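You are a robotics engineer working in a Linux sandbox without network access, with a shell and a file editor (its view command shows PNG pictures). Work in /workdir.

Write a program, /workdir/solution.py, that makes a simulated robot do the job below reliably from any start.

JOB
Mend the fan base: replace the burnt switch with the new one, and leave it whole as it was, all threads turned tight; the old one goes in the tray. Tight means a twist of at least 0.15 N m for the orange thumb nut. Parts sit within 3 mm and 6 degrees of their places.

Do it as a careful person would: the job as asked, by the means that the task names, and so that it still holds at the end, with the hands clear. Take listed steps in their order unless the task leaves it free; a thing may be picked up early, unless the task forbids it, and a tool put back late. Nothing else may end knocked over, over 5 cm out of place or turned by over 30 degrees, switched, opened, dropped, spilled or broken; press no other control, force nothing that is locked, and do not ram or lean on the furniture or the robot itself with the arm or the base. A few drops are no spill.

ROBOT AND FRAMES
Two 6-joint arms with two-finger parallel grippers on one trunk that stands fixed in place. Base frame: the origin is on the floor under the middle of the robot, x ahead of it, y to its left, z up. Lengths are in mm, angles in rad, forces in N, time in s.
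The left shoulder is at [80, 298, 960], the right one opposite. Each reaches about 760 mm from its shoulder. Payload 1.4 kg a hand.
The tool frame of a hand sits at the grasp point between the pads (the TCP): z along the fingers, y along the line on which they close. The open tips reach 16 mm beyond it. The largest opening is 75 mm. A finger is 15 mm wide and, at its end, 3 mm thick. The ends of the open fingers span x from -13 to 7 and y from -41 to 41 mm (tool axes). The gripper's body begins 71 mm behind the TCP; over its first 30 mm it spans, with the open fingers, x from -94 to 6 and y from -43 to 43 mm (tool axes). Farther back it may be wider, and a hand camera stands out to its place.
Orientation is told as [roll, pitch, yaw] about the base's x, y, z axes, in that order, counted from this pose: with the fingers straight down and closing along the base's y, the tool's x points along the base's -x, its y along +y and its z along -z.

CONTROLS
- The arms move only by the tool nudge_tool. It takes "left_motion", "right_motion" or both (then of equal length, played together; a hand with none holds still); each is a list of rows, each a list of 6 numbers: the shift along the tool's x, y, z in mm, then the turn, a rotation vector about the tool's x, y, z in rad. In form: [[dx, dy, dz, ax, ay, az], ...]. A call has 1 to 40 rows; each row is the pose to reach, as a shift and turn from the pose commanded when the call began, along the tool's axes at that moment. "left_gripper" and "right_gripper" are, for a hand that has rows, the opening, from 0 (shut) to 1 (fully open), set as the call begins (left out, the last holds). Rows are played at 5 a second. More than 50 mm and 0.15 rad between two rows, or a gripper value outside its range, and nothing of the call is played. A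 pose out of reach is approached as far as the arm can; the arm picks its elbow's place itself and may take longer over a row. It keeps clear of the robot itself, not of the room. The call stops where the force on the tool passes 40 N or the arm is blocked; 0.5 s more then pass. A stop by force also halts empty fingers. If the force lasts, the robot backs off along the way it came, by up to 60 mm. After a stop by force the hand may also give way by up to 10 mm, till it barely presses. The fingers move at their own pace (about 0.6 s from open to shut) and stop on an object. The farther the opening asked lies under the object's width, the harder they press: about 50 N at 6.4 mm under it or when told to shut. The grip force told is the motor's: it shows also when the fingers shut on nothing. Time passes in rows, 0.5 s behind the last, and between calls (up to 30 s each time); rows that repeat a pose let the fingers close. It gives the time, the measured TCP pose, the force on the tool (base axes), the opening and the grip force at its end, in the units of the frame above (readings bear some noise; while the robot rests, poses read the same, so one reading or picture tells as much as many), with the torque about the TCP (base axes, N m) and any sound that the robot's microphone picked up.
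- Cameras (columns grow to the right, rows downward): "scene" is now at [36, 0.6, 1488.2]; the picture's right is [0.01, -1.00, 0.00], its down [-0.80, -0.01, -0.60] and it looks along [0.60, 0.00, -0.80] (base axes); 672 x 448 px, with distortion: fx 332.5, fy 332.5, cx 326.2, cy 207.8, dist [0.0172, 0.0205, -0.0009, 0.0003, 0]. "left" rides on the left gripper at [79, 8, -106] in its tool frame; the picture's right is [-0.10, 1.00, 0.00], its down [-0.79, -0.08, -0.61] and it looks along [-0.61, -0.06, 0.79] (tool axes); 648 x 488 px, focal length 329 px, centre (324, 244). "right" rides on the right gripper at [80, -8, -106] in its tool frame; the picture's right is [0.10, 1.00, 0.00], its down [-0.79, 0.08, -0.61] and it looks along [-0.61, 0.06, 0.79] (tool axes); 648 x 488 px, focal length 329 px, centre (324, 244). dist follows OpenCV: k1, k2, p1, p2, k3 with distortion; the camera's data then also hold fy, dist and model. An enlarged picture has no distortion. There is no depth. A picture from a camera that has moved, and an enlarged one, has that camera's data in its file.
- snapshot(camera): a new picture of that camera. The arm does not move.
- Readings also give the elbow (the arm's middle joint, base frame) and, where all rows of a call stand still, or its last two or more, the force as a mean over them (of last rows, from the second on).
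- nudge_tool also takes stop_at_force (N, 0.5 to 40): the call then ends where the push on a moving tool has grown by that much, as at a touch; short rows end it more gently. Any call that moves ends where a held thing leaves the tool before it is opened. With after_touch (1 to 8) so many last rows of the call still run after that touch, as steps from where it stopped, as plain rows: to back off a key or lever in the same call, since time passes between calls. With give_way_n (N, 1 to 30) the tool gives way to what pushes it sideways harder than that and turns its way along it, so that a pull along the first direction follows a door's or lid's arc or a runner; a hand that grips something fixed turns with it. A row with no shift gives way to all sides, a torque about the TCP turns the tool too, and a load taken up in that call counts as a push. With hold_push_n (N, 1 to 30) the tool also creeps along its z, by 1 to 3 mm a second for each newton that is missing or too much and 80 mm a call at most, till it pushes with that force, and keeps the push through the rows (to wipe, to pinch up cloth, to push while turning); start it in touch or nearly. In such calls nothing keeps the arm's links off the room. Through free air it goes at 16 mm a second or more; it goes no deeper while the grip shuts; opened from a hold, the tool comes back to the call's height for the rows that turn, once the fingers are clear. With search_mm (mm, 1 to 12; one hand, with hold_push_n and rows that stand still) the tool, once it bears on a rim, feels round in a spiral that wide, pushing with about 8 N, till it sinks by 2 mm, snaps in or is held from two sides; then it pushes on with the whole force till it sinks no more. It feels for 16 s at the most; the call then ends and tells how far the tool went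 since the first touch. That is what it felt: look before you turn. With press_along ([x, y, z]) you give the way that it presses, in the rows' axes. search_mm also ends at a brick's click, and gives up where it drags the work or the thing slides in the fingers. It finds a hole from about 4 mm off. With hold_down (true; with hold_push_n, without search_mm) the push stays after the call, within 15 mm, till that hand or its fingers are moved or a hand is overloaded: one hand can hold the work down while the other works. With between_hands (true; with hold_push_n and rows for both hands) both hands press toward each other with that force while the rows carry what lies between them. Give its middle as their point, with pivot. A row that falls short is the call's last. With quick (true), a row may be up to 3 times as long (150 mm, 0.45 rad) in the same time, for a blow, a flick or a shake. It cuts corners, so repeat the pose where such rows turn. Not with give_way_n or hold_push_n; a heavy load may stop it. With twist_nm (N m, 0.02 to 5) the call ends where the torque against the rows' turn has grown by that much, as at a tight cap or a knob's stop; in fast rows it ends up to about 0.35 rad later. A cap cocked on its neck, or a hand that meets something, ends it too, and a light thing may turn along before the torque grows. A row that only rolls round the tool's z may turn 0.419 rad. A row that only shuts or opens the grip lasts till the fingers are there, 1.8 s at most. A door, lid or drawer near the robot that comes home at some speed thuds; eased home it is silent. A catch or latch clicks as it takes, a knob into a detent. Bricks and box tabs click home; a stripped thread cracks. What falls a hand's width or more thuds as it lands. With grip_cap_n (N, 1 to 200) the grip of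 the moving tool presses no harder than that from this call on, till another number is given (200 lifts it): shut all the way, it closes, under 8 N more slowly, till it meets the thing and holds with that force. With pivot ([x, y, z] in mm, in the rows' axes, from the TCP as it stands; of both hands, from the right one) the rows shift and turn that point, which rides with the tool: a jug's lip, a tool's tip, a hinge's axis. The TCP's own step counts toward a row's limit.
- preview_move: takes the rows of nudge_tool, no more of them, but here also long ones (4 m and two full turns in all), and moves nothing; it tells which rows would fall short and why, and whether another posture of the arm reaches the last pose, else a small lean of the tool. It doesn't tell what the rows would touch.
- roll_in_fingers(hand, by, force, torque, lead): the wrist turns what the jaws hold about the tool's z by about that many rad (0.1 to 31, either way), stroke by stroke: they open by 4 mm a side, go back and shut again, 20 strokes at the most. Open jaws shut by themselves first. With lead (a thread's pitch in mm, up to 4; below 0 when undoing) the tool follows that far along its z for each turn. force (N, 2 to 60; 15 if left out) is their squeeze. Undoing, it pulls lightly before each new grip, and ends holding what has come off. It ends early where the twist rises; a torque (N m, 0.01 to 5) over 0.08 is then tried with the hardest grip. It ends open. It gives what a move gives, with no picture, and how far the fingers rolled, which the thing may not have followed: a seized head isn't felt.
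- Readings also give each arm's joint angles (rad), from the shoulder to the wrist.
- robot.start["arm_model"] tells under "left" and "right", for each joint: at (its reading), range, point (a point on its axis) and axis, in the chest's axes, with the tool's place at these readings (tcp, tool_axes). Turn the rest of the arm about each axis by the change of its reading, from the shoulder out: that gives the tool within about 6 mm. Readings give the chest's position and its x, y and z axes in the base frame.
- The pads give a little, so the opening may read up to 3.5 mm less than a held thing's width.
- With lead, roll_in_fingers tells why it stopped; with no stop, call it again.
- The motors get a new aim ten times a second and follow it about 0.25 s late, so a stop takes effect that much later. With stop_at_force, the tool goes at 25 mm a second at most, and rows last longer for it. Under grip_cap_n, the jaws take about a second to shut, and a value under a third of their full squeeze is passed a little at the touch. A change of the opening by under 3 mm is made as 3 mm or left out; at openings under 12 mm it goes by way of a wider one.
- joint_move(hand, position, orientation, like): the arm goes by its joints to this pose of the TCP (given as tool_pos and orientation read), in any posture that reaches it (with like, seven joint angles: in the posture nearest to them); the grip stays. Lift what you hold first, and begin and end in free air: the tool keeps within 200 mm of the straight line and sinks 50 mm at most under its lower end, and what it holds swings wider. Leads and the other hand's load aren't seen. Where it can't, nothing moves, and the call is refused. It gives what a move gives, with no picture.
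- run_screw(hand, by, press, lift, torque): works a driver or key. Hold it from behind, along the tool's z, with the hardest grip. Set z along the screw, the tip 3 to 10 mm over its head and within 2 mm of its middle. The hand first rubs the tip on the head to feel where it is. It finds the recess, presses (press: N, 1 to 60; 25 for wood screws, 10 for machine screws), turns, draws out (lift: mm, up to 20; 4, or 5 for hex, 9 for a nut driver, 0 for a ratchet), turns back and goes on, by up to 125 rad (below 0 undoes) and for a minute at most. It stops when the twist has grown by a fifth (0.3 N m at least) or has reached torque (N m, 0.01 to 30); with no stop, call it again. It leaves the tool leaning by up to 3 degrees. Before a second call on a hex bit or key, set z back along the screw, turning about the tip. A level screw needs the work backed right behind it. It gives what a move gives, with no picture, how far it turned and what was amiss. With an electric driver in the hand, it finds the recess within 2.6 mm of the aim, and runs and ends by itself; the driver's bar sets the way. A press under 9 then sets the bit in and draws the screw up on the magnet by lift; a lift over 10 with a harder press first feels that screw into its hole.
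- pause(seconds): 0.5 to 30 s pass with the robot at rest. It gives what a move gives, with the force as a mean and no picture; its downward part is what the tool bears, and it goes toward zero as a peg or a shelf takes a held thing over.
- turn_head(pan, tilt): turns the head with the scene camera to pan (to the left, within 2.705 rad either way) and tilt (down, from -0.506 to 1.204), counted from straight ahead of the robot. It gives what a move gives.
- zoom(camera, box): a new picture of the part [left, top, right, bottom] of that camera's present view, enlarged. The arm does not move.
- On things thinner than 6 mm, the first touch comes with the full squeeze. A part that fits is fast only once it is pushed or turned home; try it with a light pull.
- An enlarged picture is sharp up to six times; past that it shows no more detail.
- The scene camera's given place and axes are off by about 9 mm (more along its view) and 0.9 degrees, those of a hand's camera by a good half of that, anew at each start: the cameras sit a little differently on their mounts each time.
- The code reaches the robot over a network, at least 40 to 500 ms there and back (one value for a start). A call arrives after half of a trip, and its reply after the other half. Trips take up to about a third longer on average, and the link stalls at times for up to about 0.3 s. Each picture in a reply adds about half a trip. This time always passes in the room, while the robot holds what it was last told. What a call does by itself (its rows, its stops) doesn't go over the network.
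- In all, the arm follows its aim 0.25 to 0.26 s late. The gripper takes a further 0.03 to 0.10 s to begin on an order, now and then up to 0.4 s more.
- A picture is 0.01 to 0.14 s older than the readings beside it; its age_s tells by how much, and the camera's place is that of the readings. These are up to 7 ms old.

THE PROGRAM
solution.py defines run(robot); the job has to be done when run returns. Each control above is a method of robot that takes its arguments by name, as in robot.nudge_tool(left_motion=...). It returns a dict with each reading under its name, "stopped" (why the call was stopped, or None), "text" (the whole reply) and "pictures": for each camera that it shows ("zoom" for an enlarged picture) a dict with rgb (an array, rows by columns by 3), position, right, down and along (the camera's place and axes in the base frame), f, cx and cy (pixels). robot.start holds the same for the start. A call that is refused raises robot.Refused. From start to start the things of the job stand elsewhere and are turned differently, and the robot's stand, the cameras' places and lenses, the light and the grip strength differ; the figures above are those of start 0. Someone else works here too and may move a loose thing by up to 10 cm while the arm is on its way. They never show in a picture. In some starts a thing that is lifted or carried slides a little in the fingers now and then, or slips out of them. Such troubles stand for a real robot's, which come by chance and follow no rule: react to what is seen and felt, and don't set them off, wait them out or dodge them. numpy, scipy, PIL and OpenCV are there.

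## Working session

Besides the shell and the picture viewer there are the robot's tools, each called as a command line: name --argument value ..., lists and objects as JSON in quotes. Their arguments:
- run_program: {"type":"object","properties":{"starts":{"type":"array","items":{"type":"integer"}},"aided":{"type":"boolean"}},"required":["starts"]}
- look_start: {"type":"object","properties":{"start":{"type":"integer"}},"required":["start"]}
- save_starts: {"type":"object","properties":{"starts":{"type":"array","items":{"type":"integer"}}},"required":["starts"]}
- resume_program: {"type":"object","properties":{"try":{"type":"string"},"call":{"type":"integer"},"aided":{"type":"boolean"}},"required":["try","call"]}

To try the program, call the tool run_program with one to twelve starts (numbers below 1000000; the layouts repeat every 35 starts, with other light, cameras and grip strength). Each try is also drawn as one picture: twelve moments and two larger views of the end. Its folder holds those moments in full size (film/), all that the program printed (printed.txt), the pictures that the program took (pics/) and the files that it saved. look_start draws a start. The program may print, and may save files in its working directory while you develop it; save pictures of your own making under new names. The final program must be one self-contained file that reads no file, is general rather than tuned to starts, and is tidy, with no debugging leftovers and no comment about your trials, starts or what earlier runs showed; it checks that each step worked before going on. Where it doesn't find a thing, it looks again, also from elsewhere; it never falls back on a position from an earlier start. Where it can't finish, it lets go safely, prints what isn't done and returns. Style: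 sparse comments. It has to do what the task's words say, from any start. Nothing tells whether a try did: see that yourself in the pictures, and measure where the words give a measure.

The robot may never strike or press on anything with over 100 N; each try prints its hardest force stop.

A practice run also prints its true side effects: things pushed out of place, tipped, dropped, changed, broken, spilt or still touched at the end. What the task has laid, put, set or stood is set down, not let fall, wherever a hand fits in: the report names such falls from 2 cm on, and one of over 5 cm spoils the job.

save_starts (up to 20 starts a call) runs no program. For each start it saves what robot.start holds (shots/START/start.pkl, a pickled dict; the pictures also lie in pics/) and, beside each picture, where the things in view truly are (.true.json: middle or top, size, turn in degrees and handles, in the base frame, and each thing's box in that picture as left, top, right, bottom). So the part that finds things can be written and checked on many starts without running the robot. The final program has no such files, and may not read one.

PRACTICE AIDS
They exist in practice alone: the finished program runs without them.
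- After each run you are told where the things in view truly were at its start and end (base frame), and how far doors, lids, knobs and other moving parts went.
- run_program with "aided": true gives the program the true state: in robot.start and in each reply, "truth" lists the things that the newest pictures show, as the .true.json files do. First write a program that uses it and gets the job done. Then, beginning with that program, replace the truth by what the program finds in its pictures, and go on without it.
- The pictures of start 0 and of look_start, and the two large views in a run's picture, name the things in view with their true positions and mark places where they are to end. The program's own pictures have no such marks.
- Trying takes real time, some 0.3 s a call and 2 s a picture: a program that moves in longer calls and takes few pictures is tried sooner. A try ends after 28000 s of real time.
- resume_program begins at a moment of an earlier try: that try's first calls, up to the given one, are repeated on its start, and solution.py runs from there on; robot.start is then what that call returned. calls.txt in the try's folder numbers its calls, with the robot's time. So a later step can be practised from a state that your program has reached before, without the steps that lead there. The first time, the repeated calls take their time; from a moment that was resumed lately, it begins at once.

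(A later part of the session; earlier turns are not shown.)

View /tmp/m248.png

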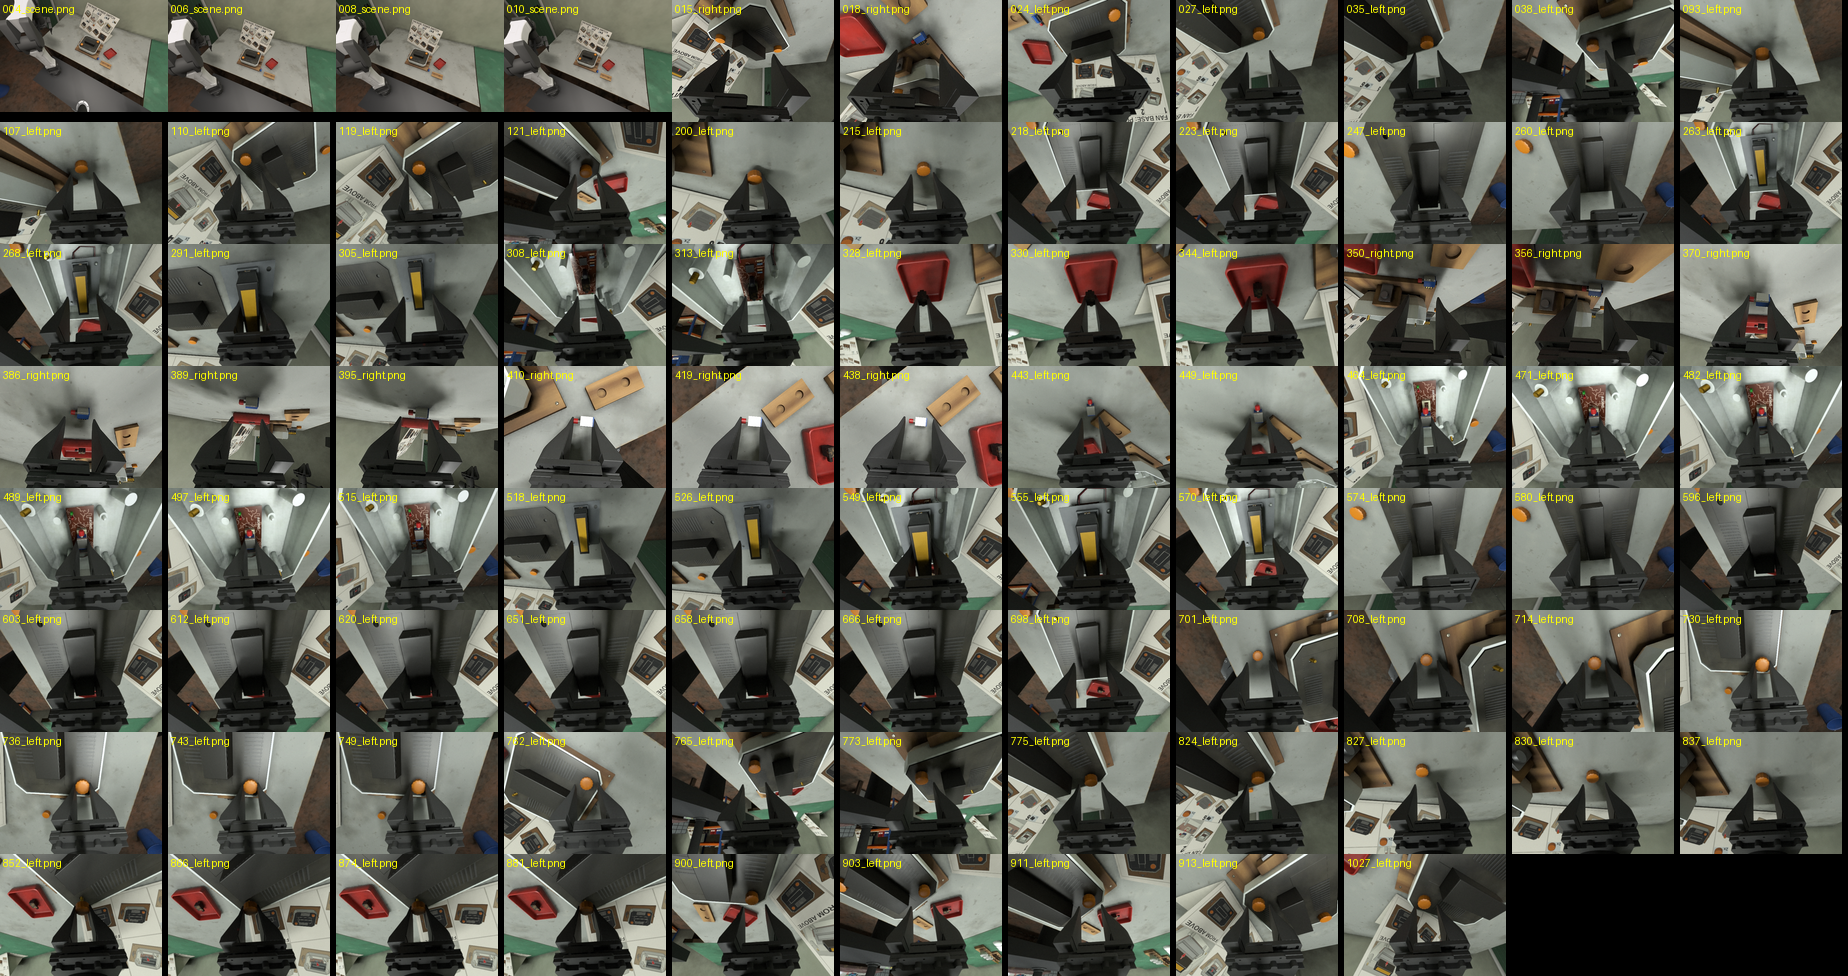

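View /tmp/m214.png

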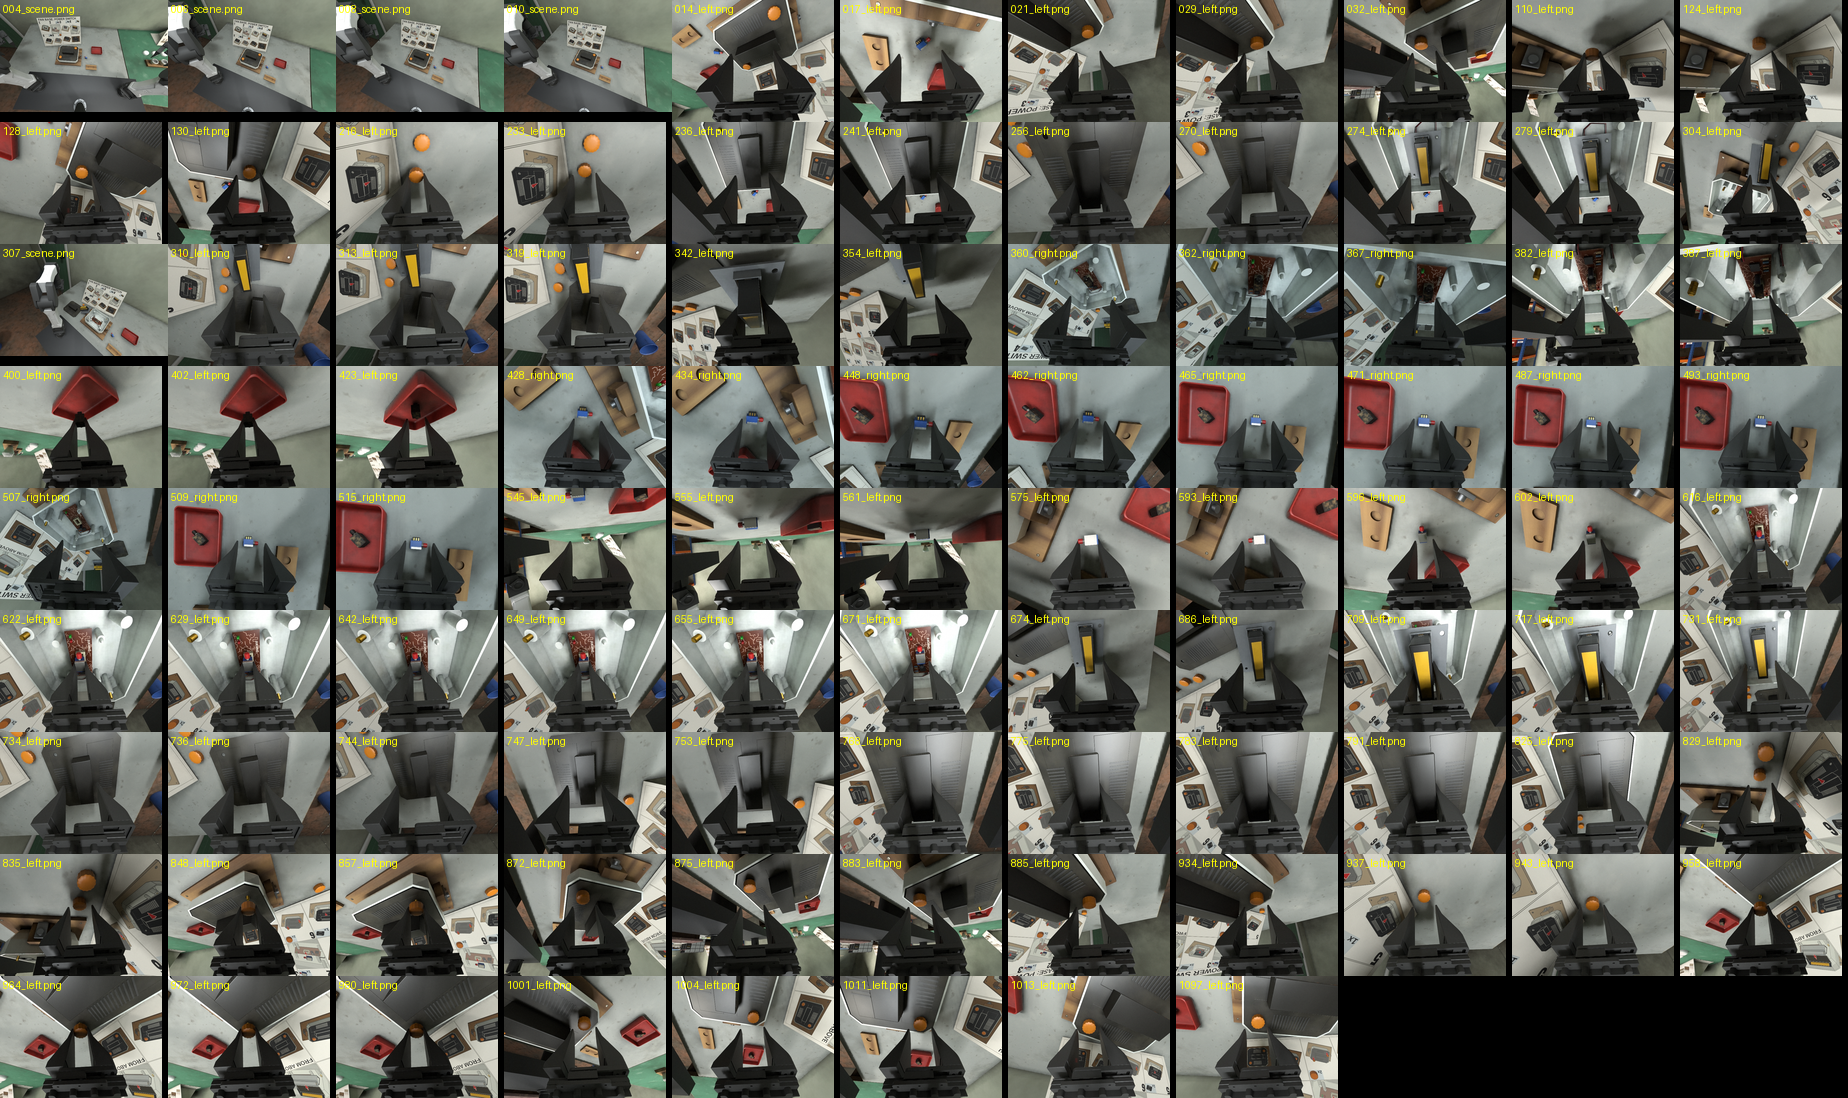

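View /tmp/m220.png

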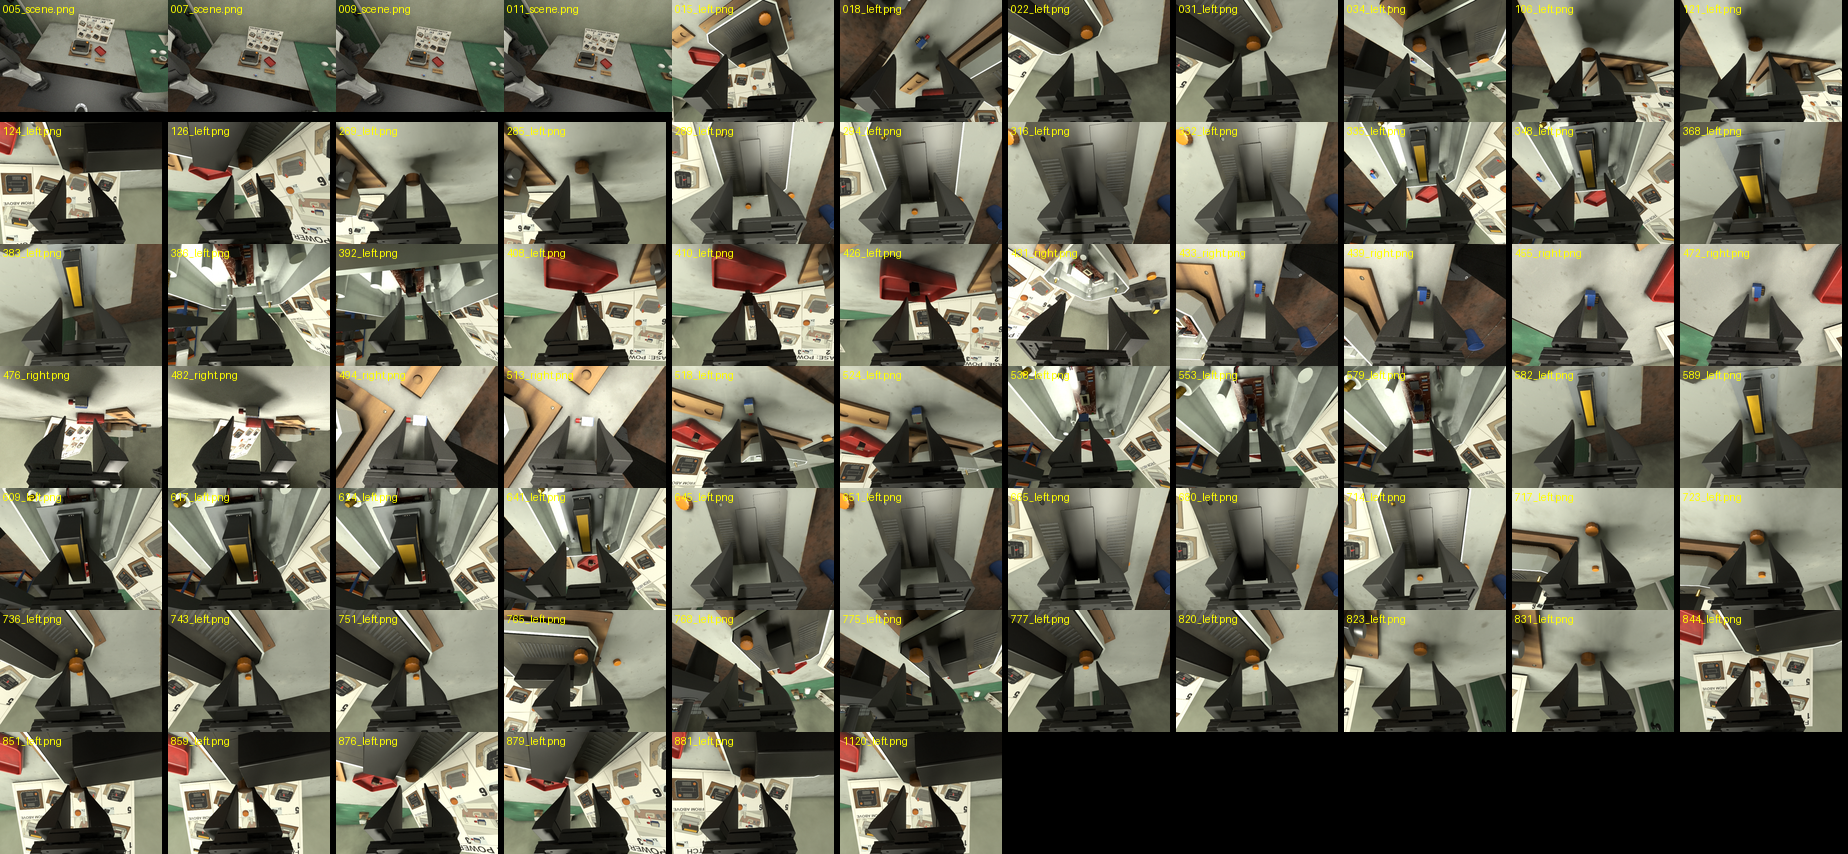

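View /tmp/m223.png

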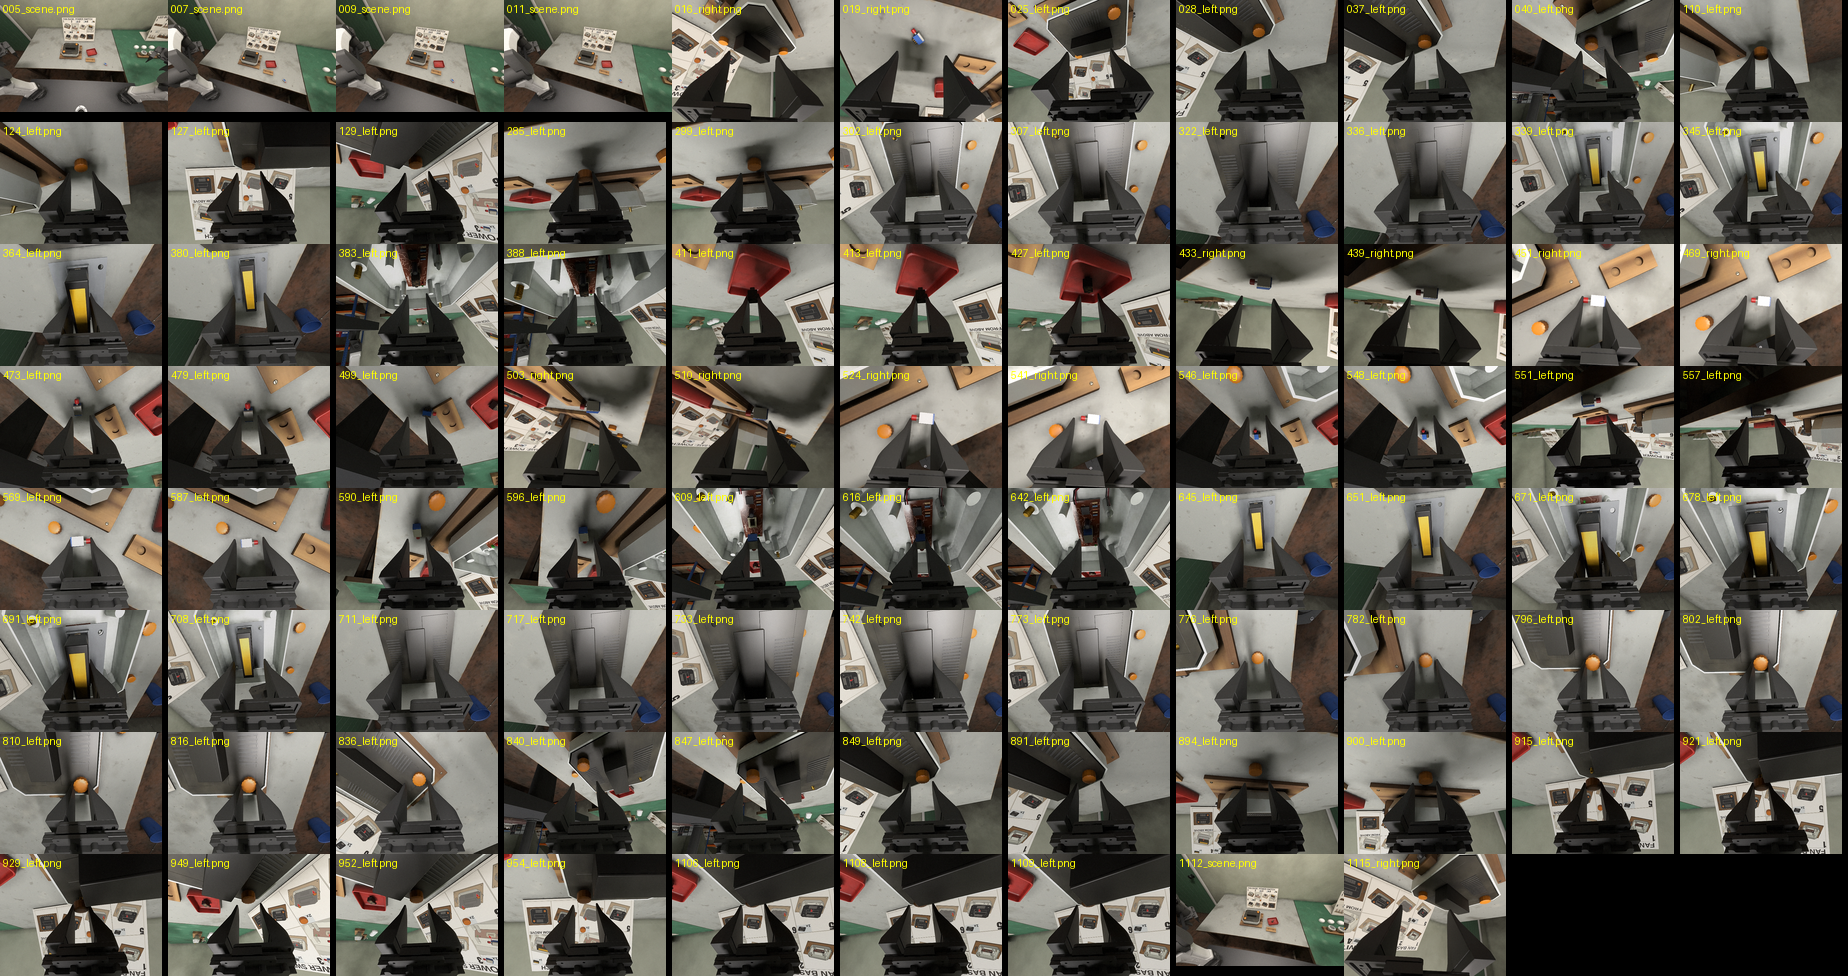

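View /tmp/m224.png

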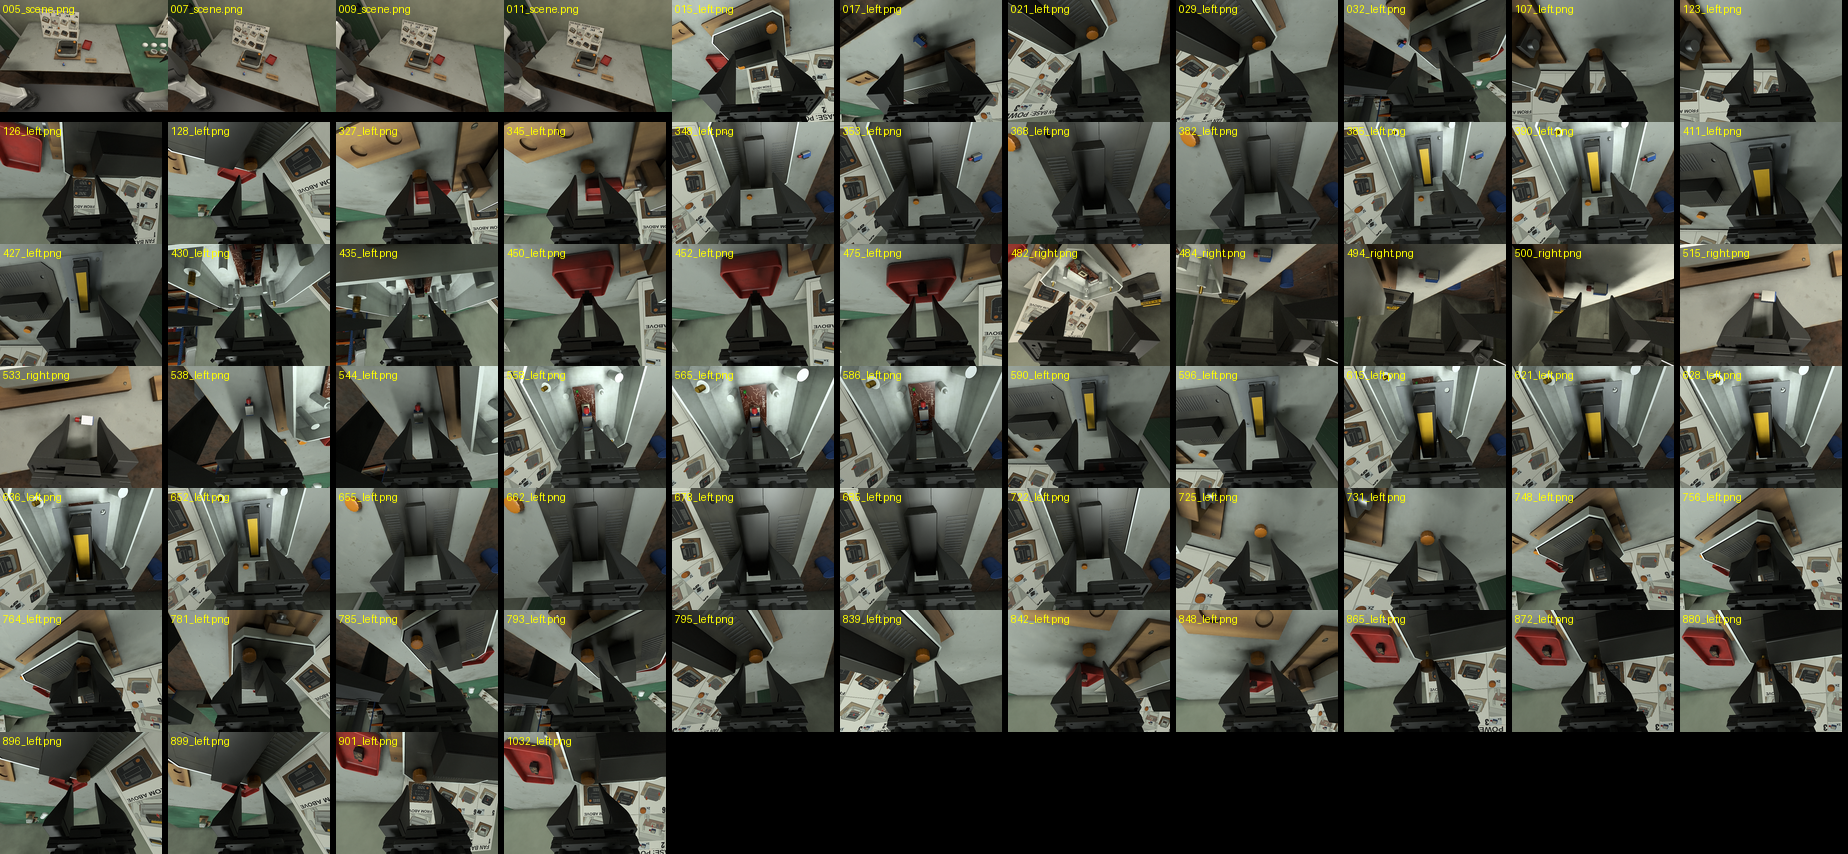

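View /tmp/m217.png

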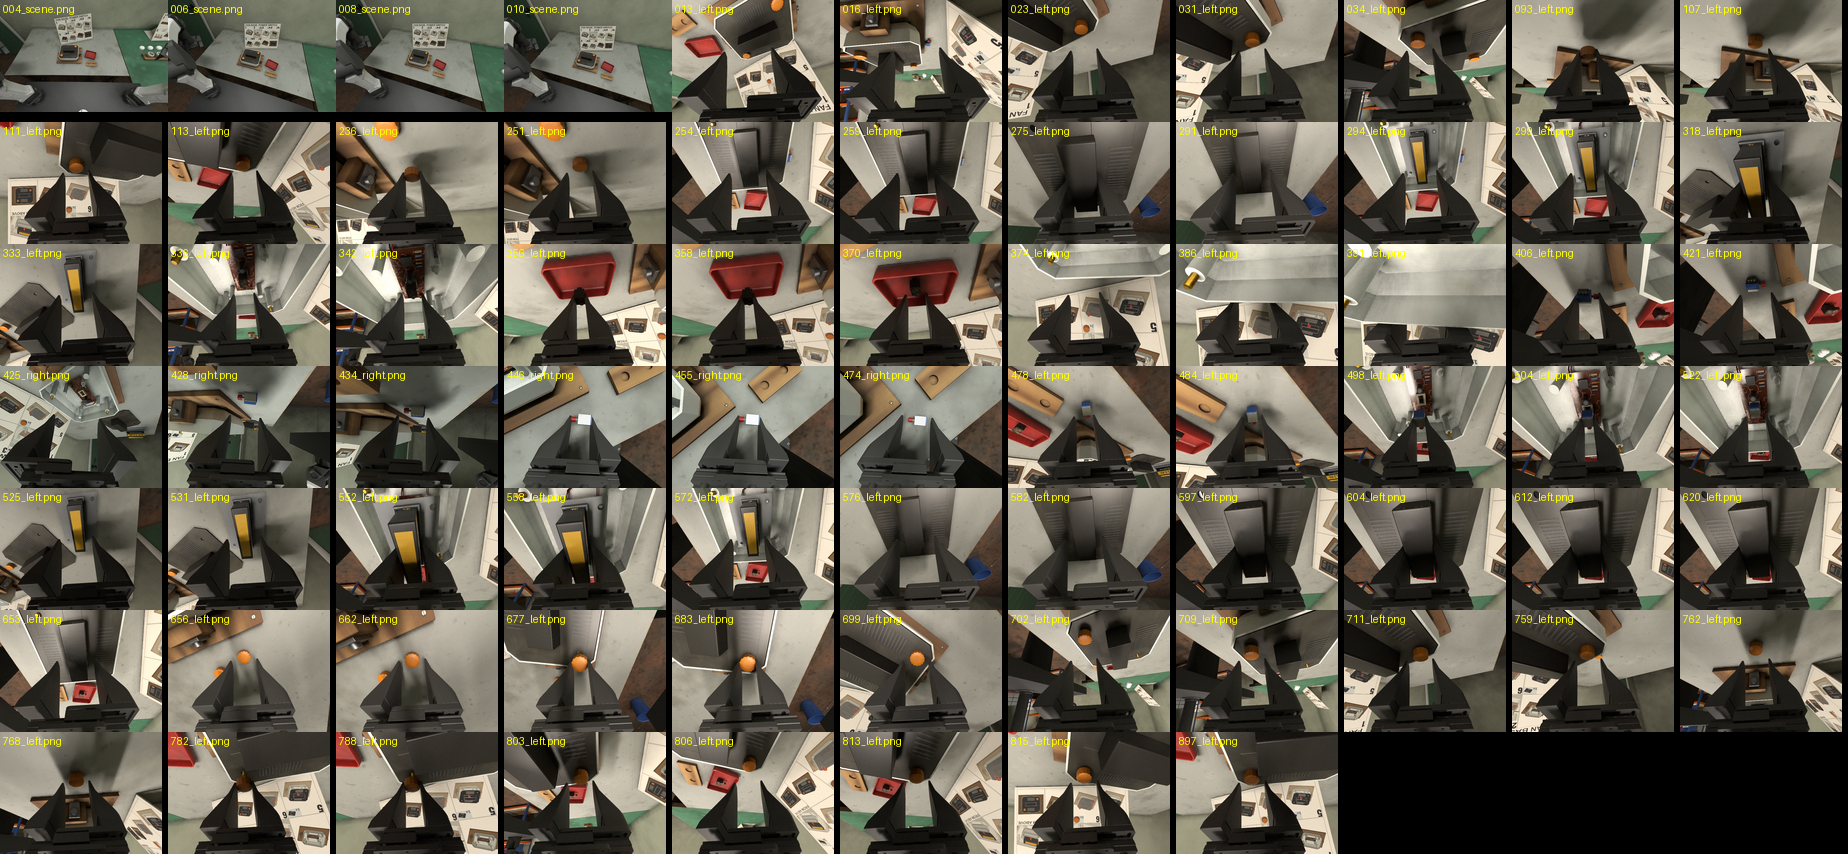

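View /tmp/m218.png

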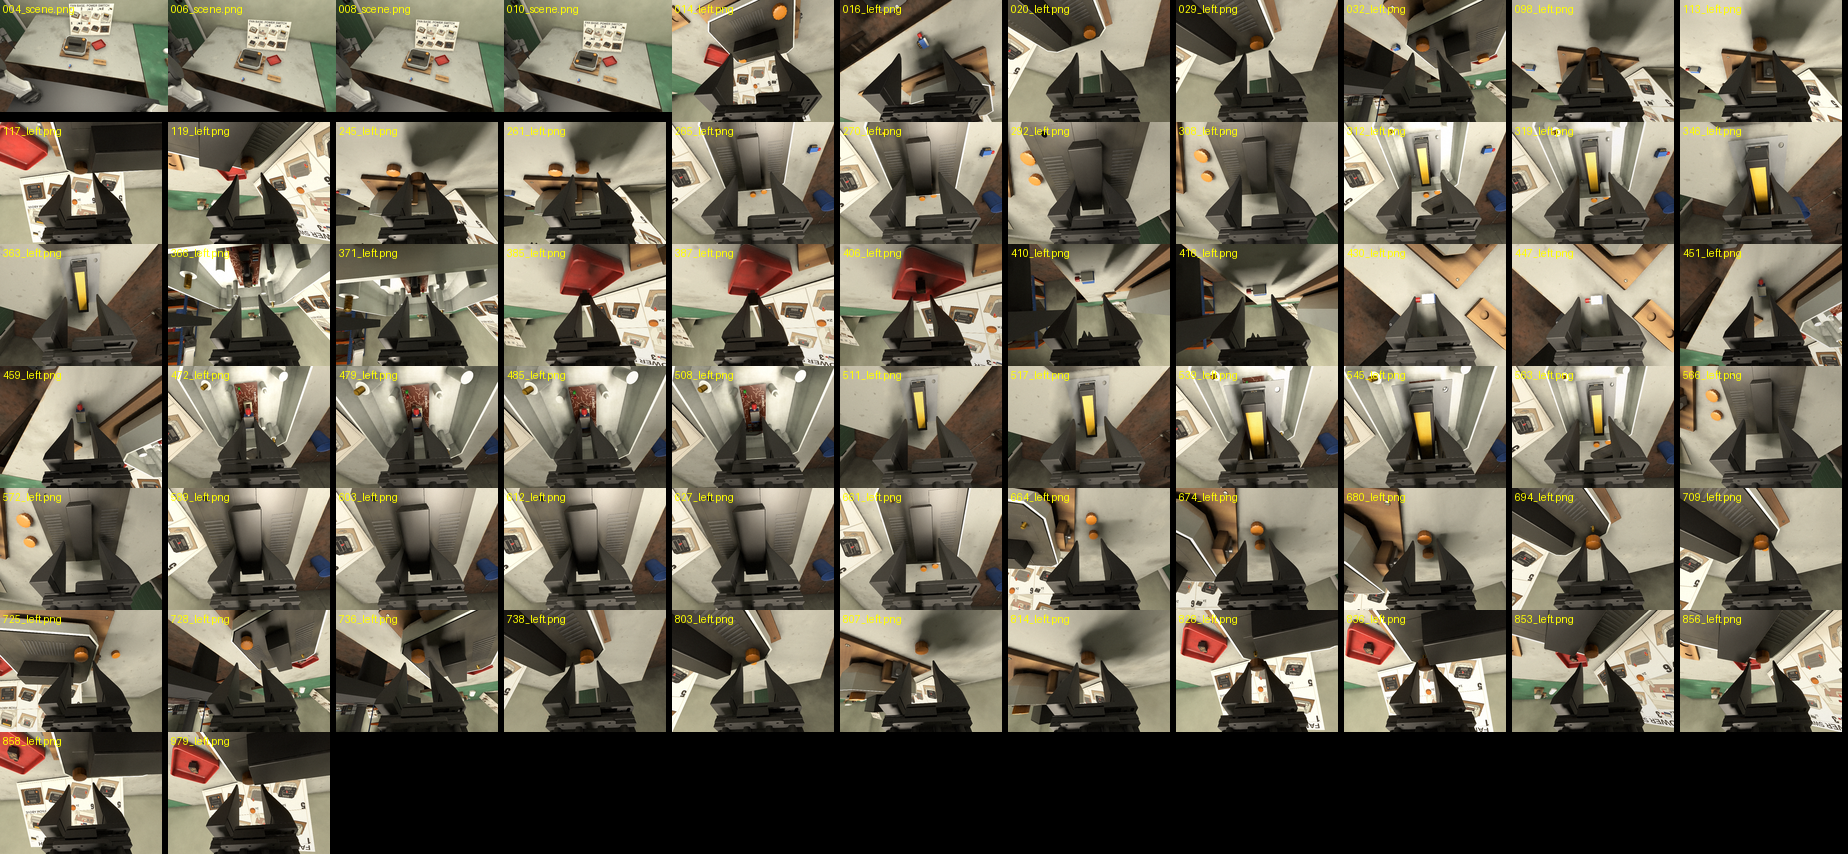

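View /tmp/m219.png

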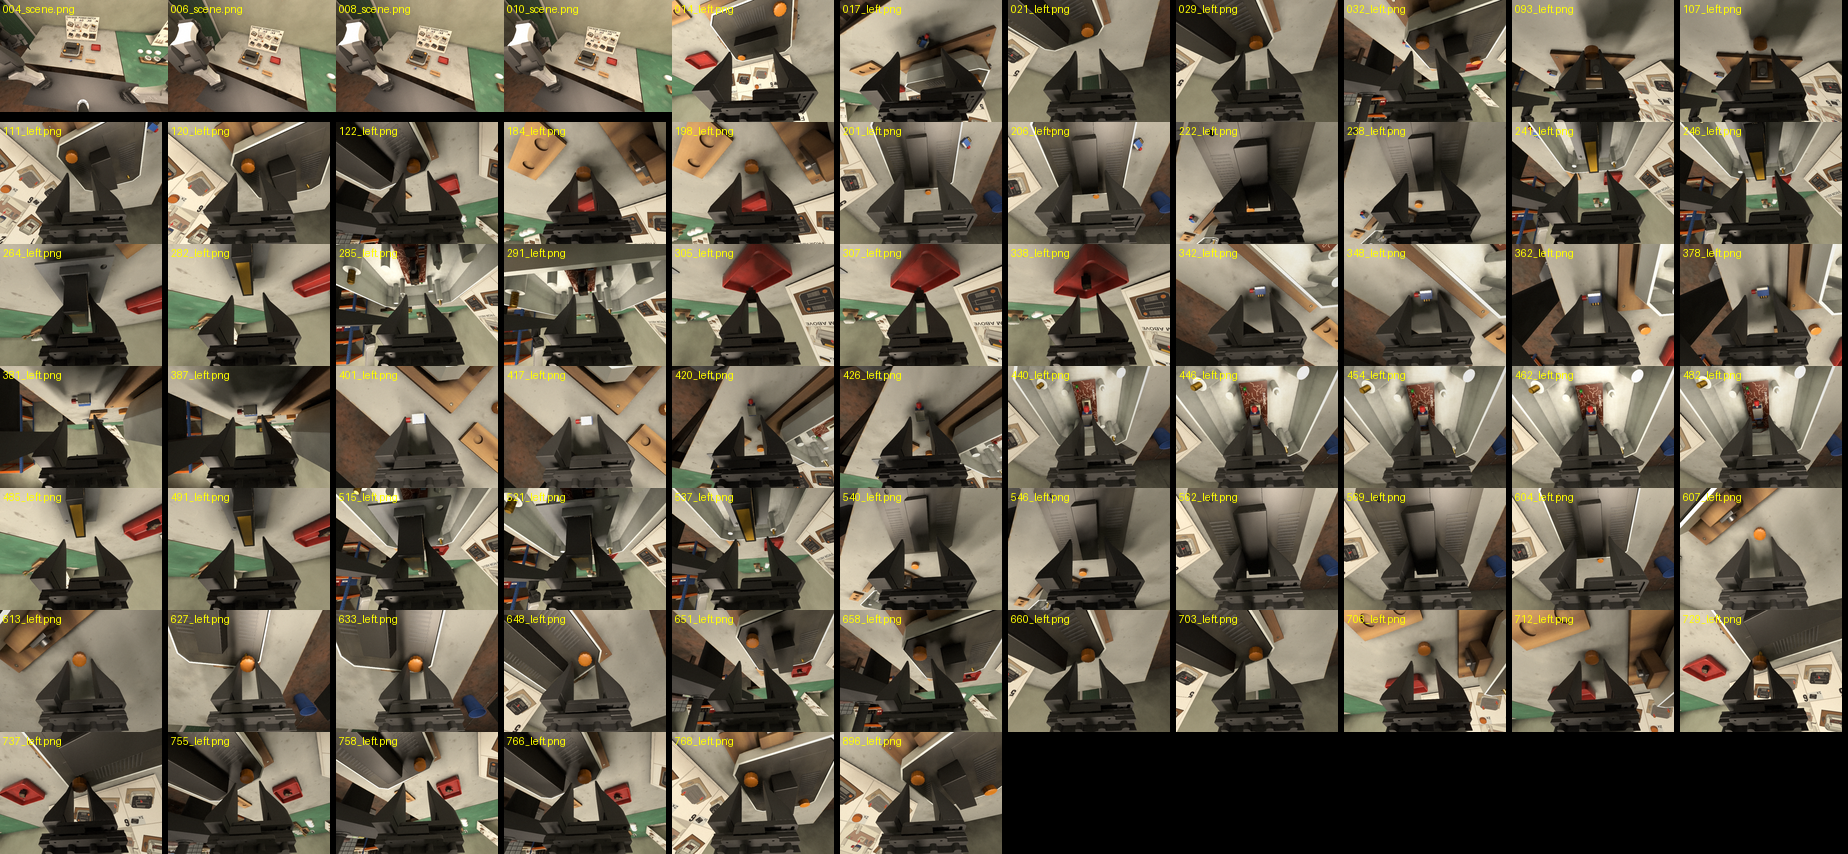

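View /tmp/m221.png

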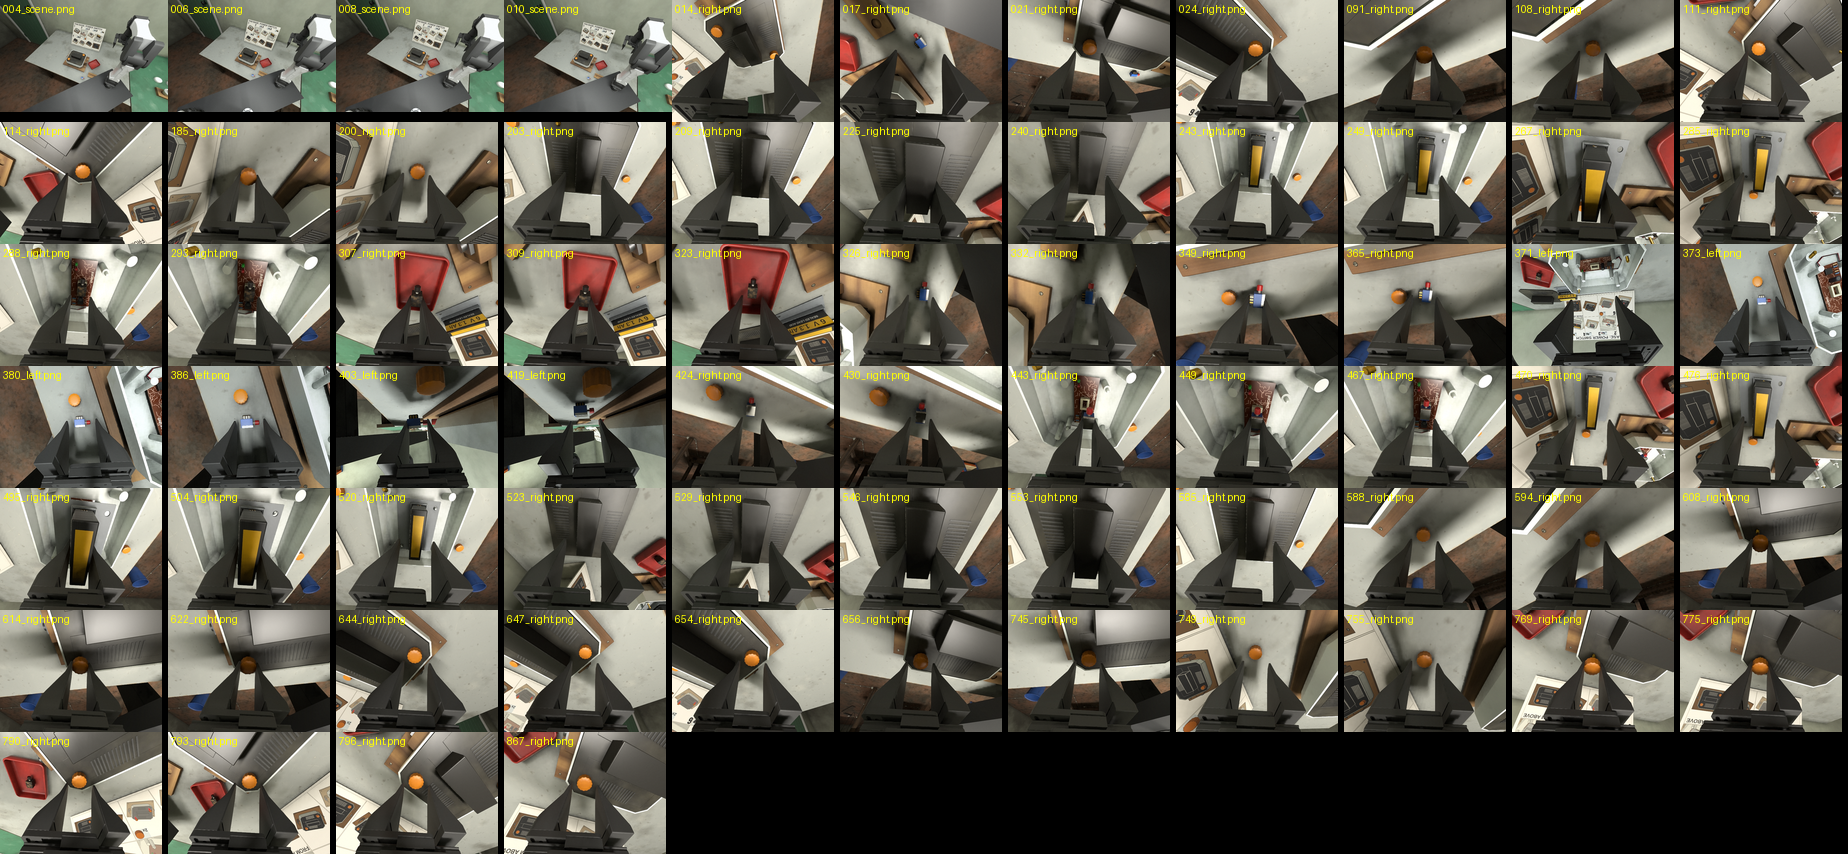

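View /tmp/m222.png

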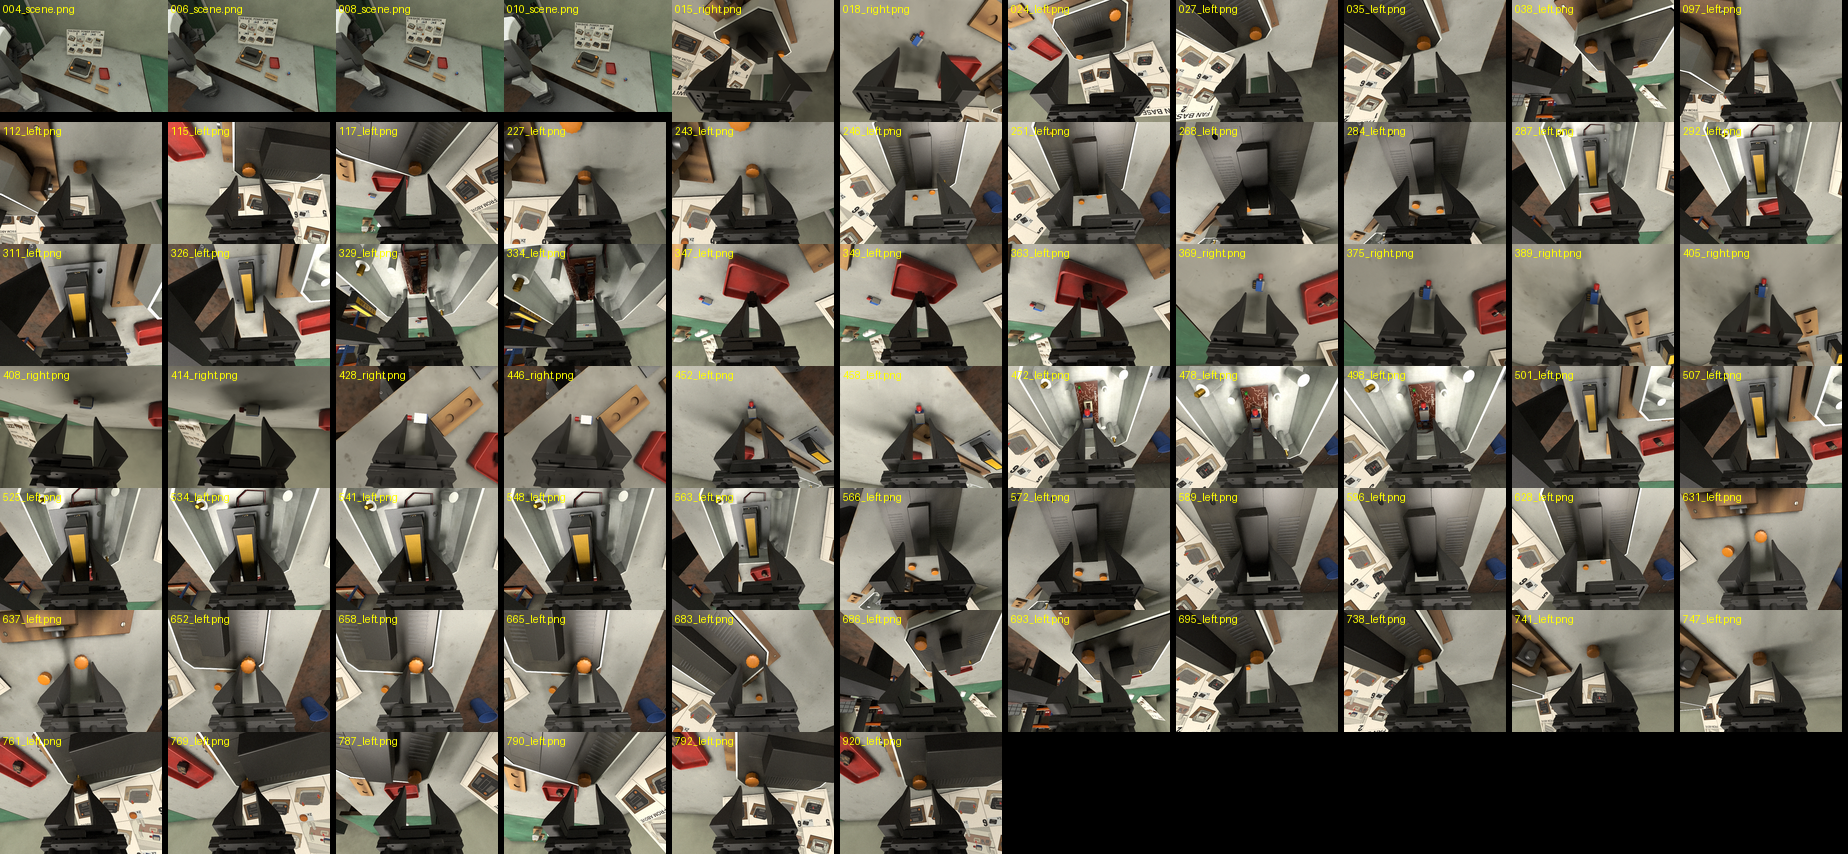

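```bash
cd /workdir; cmp solution.py runs/052_start224/solution.py && echo "solution.py is the tried file"; grep -n "^import\|^from" solution.py; grep -n -i "open(\|truth\|pickle\|\.json\|DEV\|imwrite\|start [0-9]\|trial\|debug" solution.py | grep -v "arm.open(\|self.open(\|def open(" ; grep -n "print(" solution.py
```

```text
solution.py is the tried file
2:import contextlib
3:import copy
4:import itertools
5:import re
7:import cv2
8:import numpy as np
9:from scipy import ndimage
10:from scipy.spatial import ConvexHull
11:from scipy.spatial.transform import Rotation
1200:def footprint(solids):
1233:            i, j = np.nonzero(footprint([s]))
1428:        room_left = ndimage.distance_transform_edt(self.field & ~footprint(self.base.solids)) * CELL
1463:        self.top = footprint([slab(P[bare], 1)])
1468:        self.bare &= ~footprint(self.fences())
1497:        mask &= (self.field | footprint(others))[cells(view.on_plane(uv, self.table + 10))] | view.mask(self.base.solids)
1586:        return not (footprint(part.solids) & footprint(taken)).any()
1715:    room_left = ndimage.distance_transform_edt(room.bare & ~footprint(taken)) * CELL
2245:                print(trouble)
2541:            print(f'Stopped: {trouble}. Not done: {"; ".join(left[0] for left in steps[k:])}.')
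2544:        print('The switch is replaced and the base is whole again.')
2548:    print('The hands are not clear.')
```

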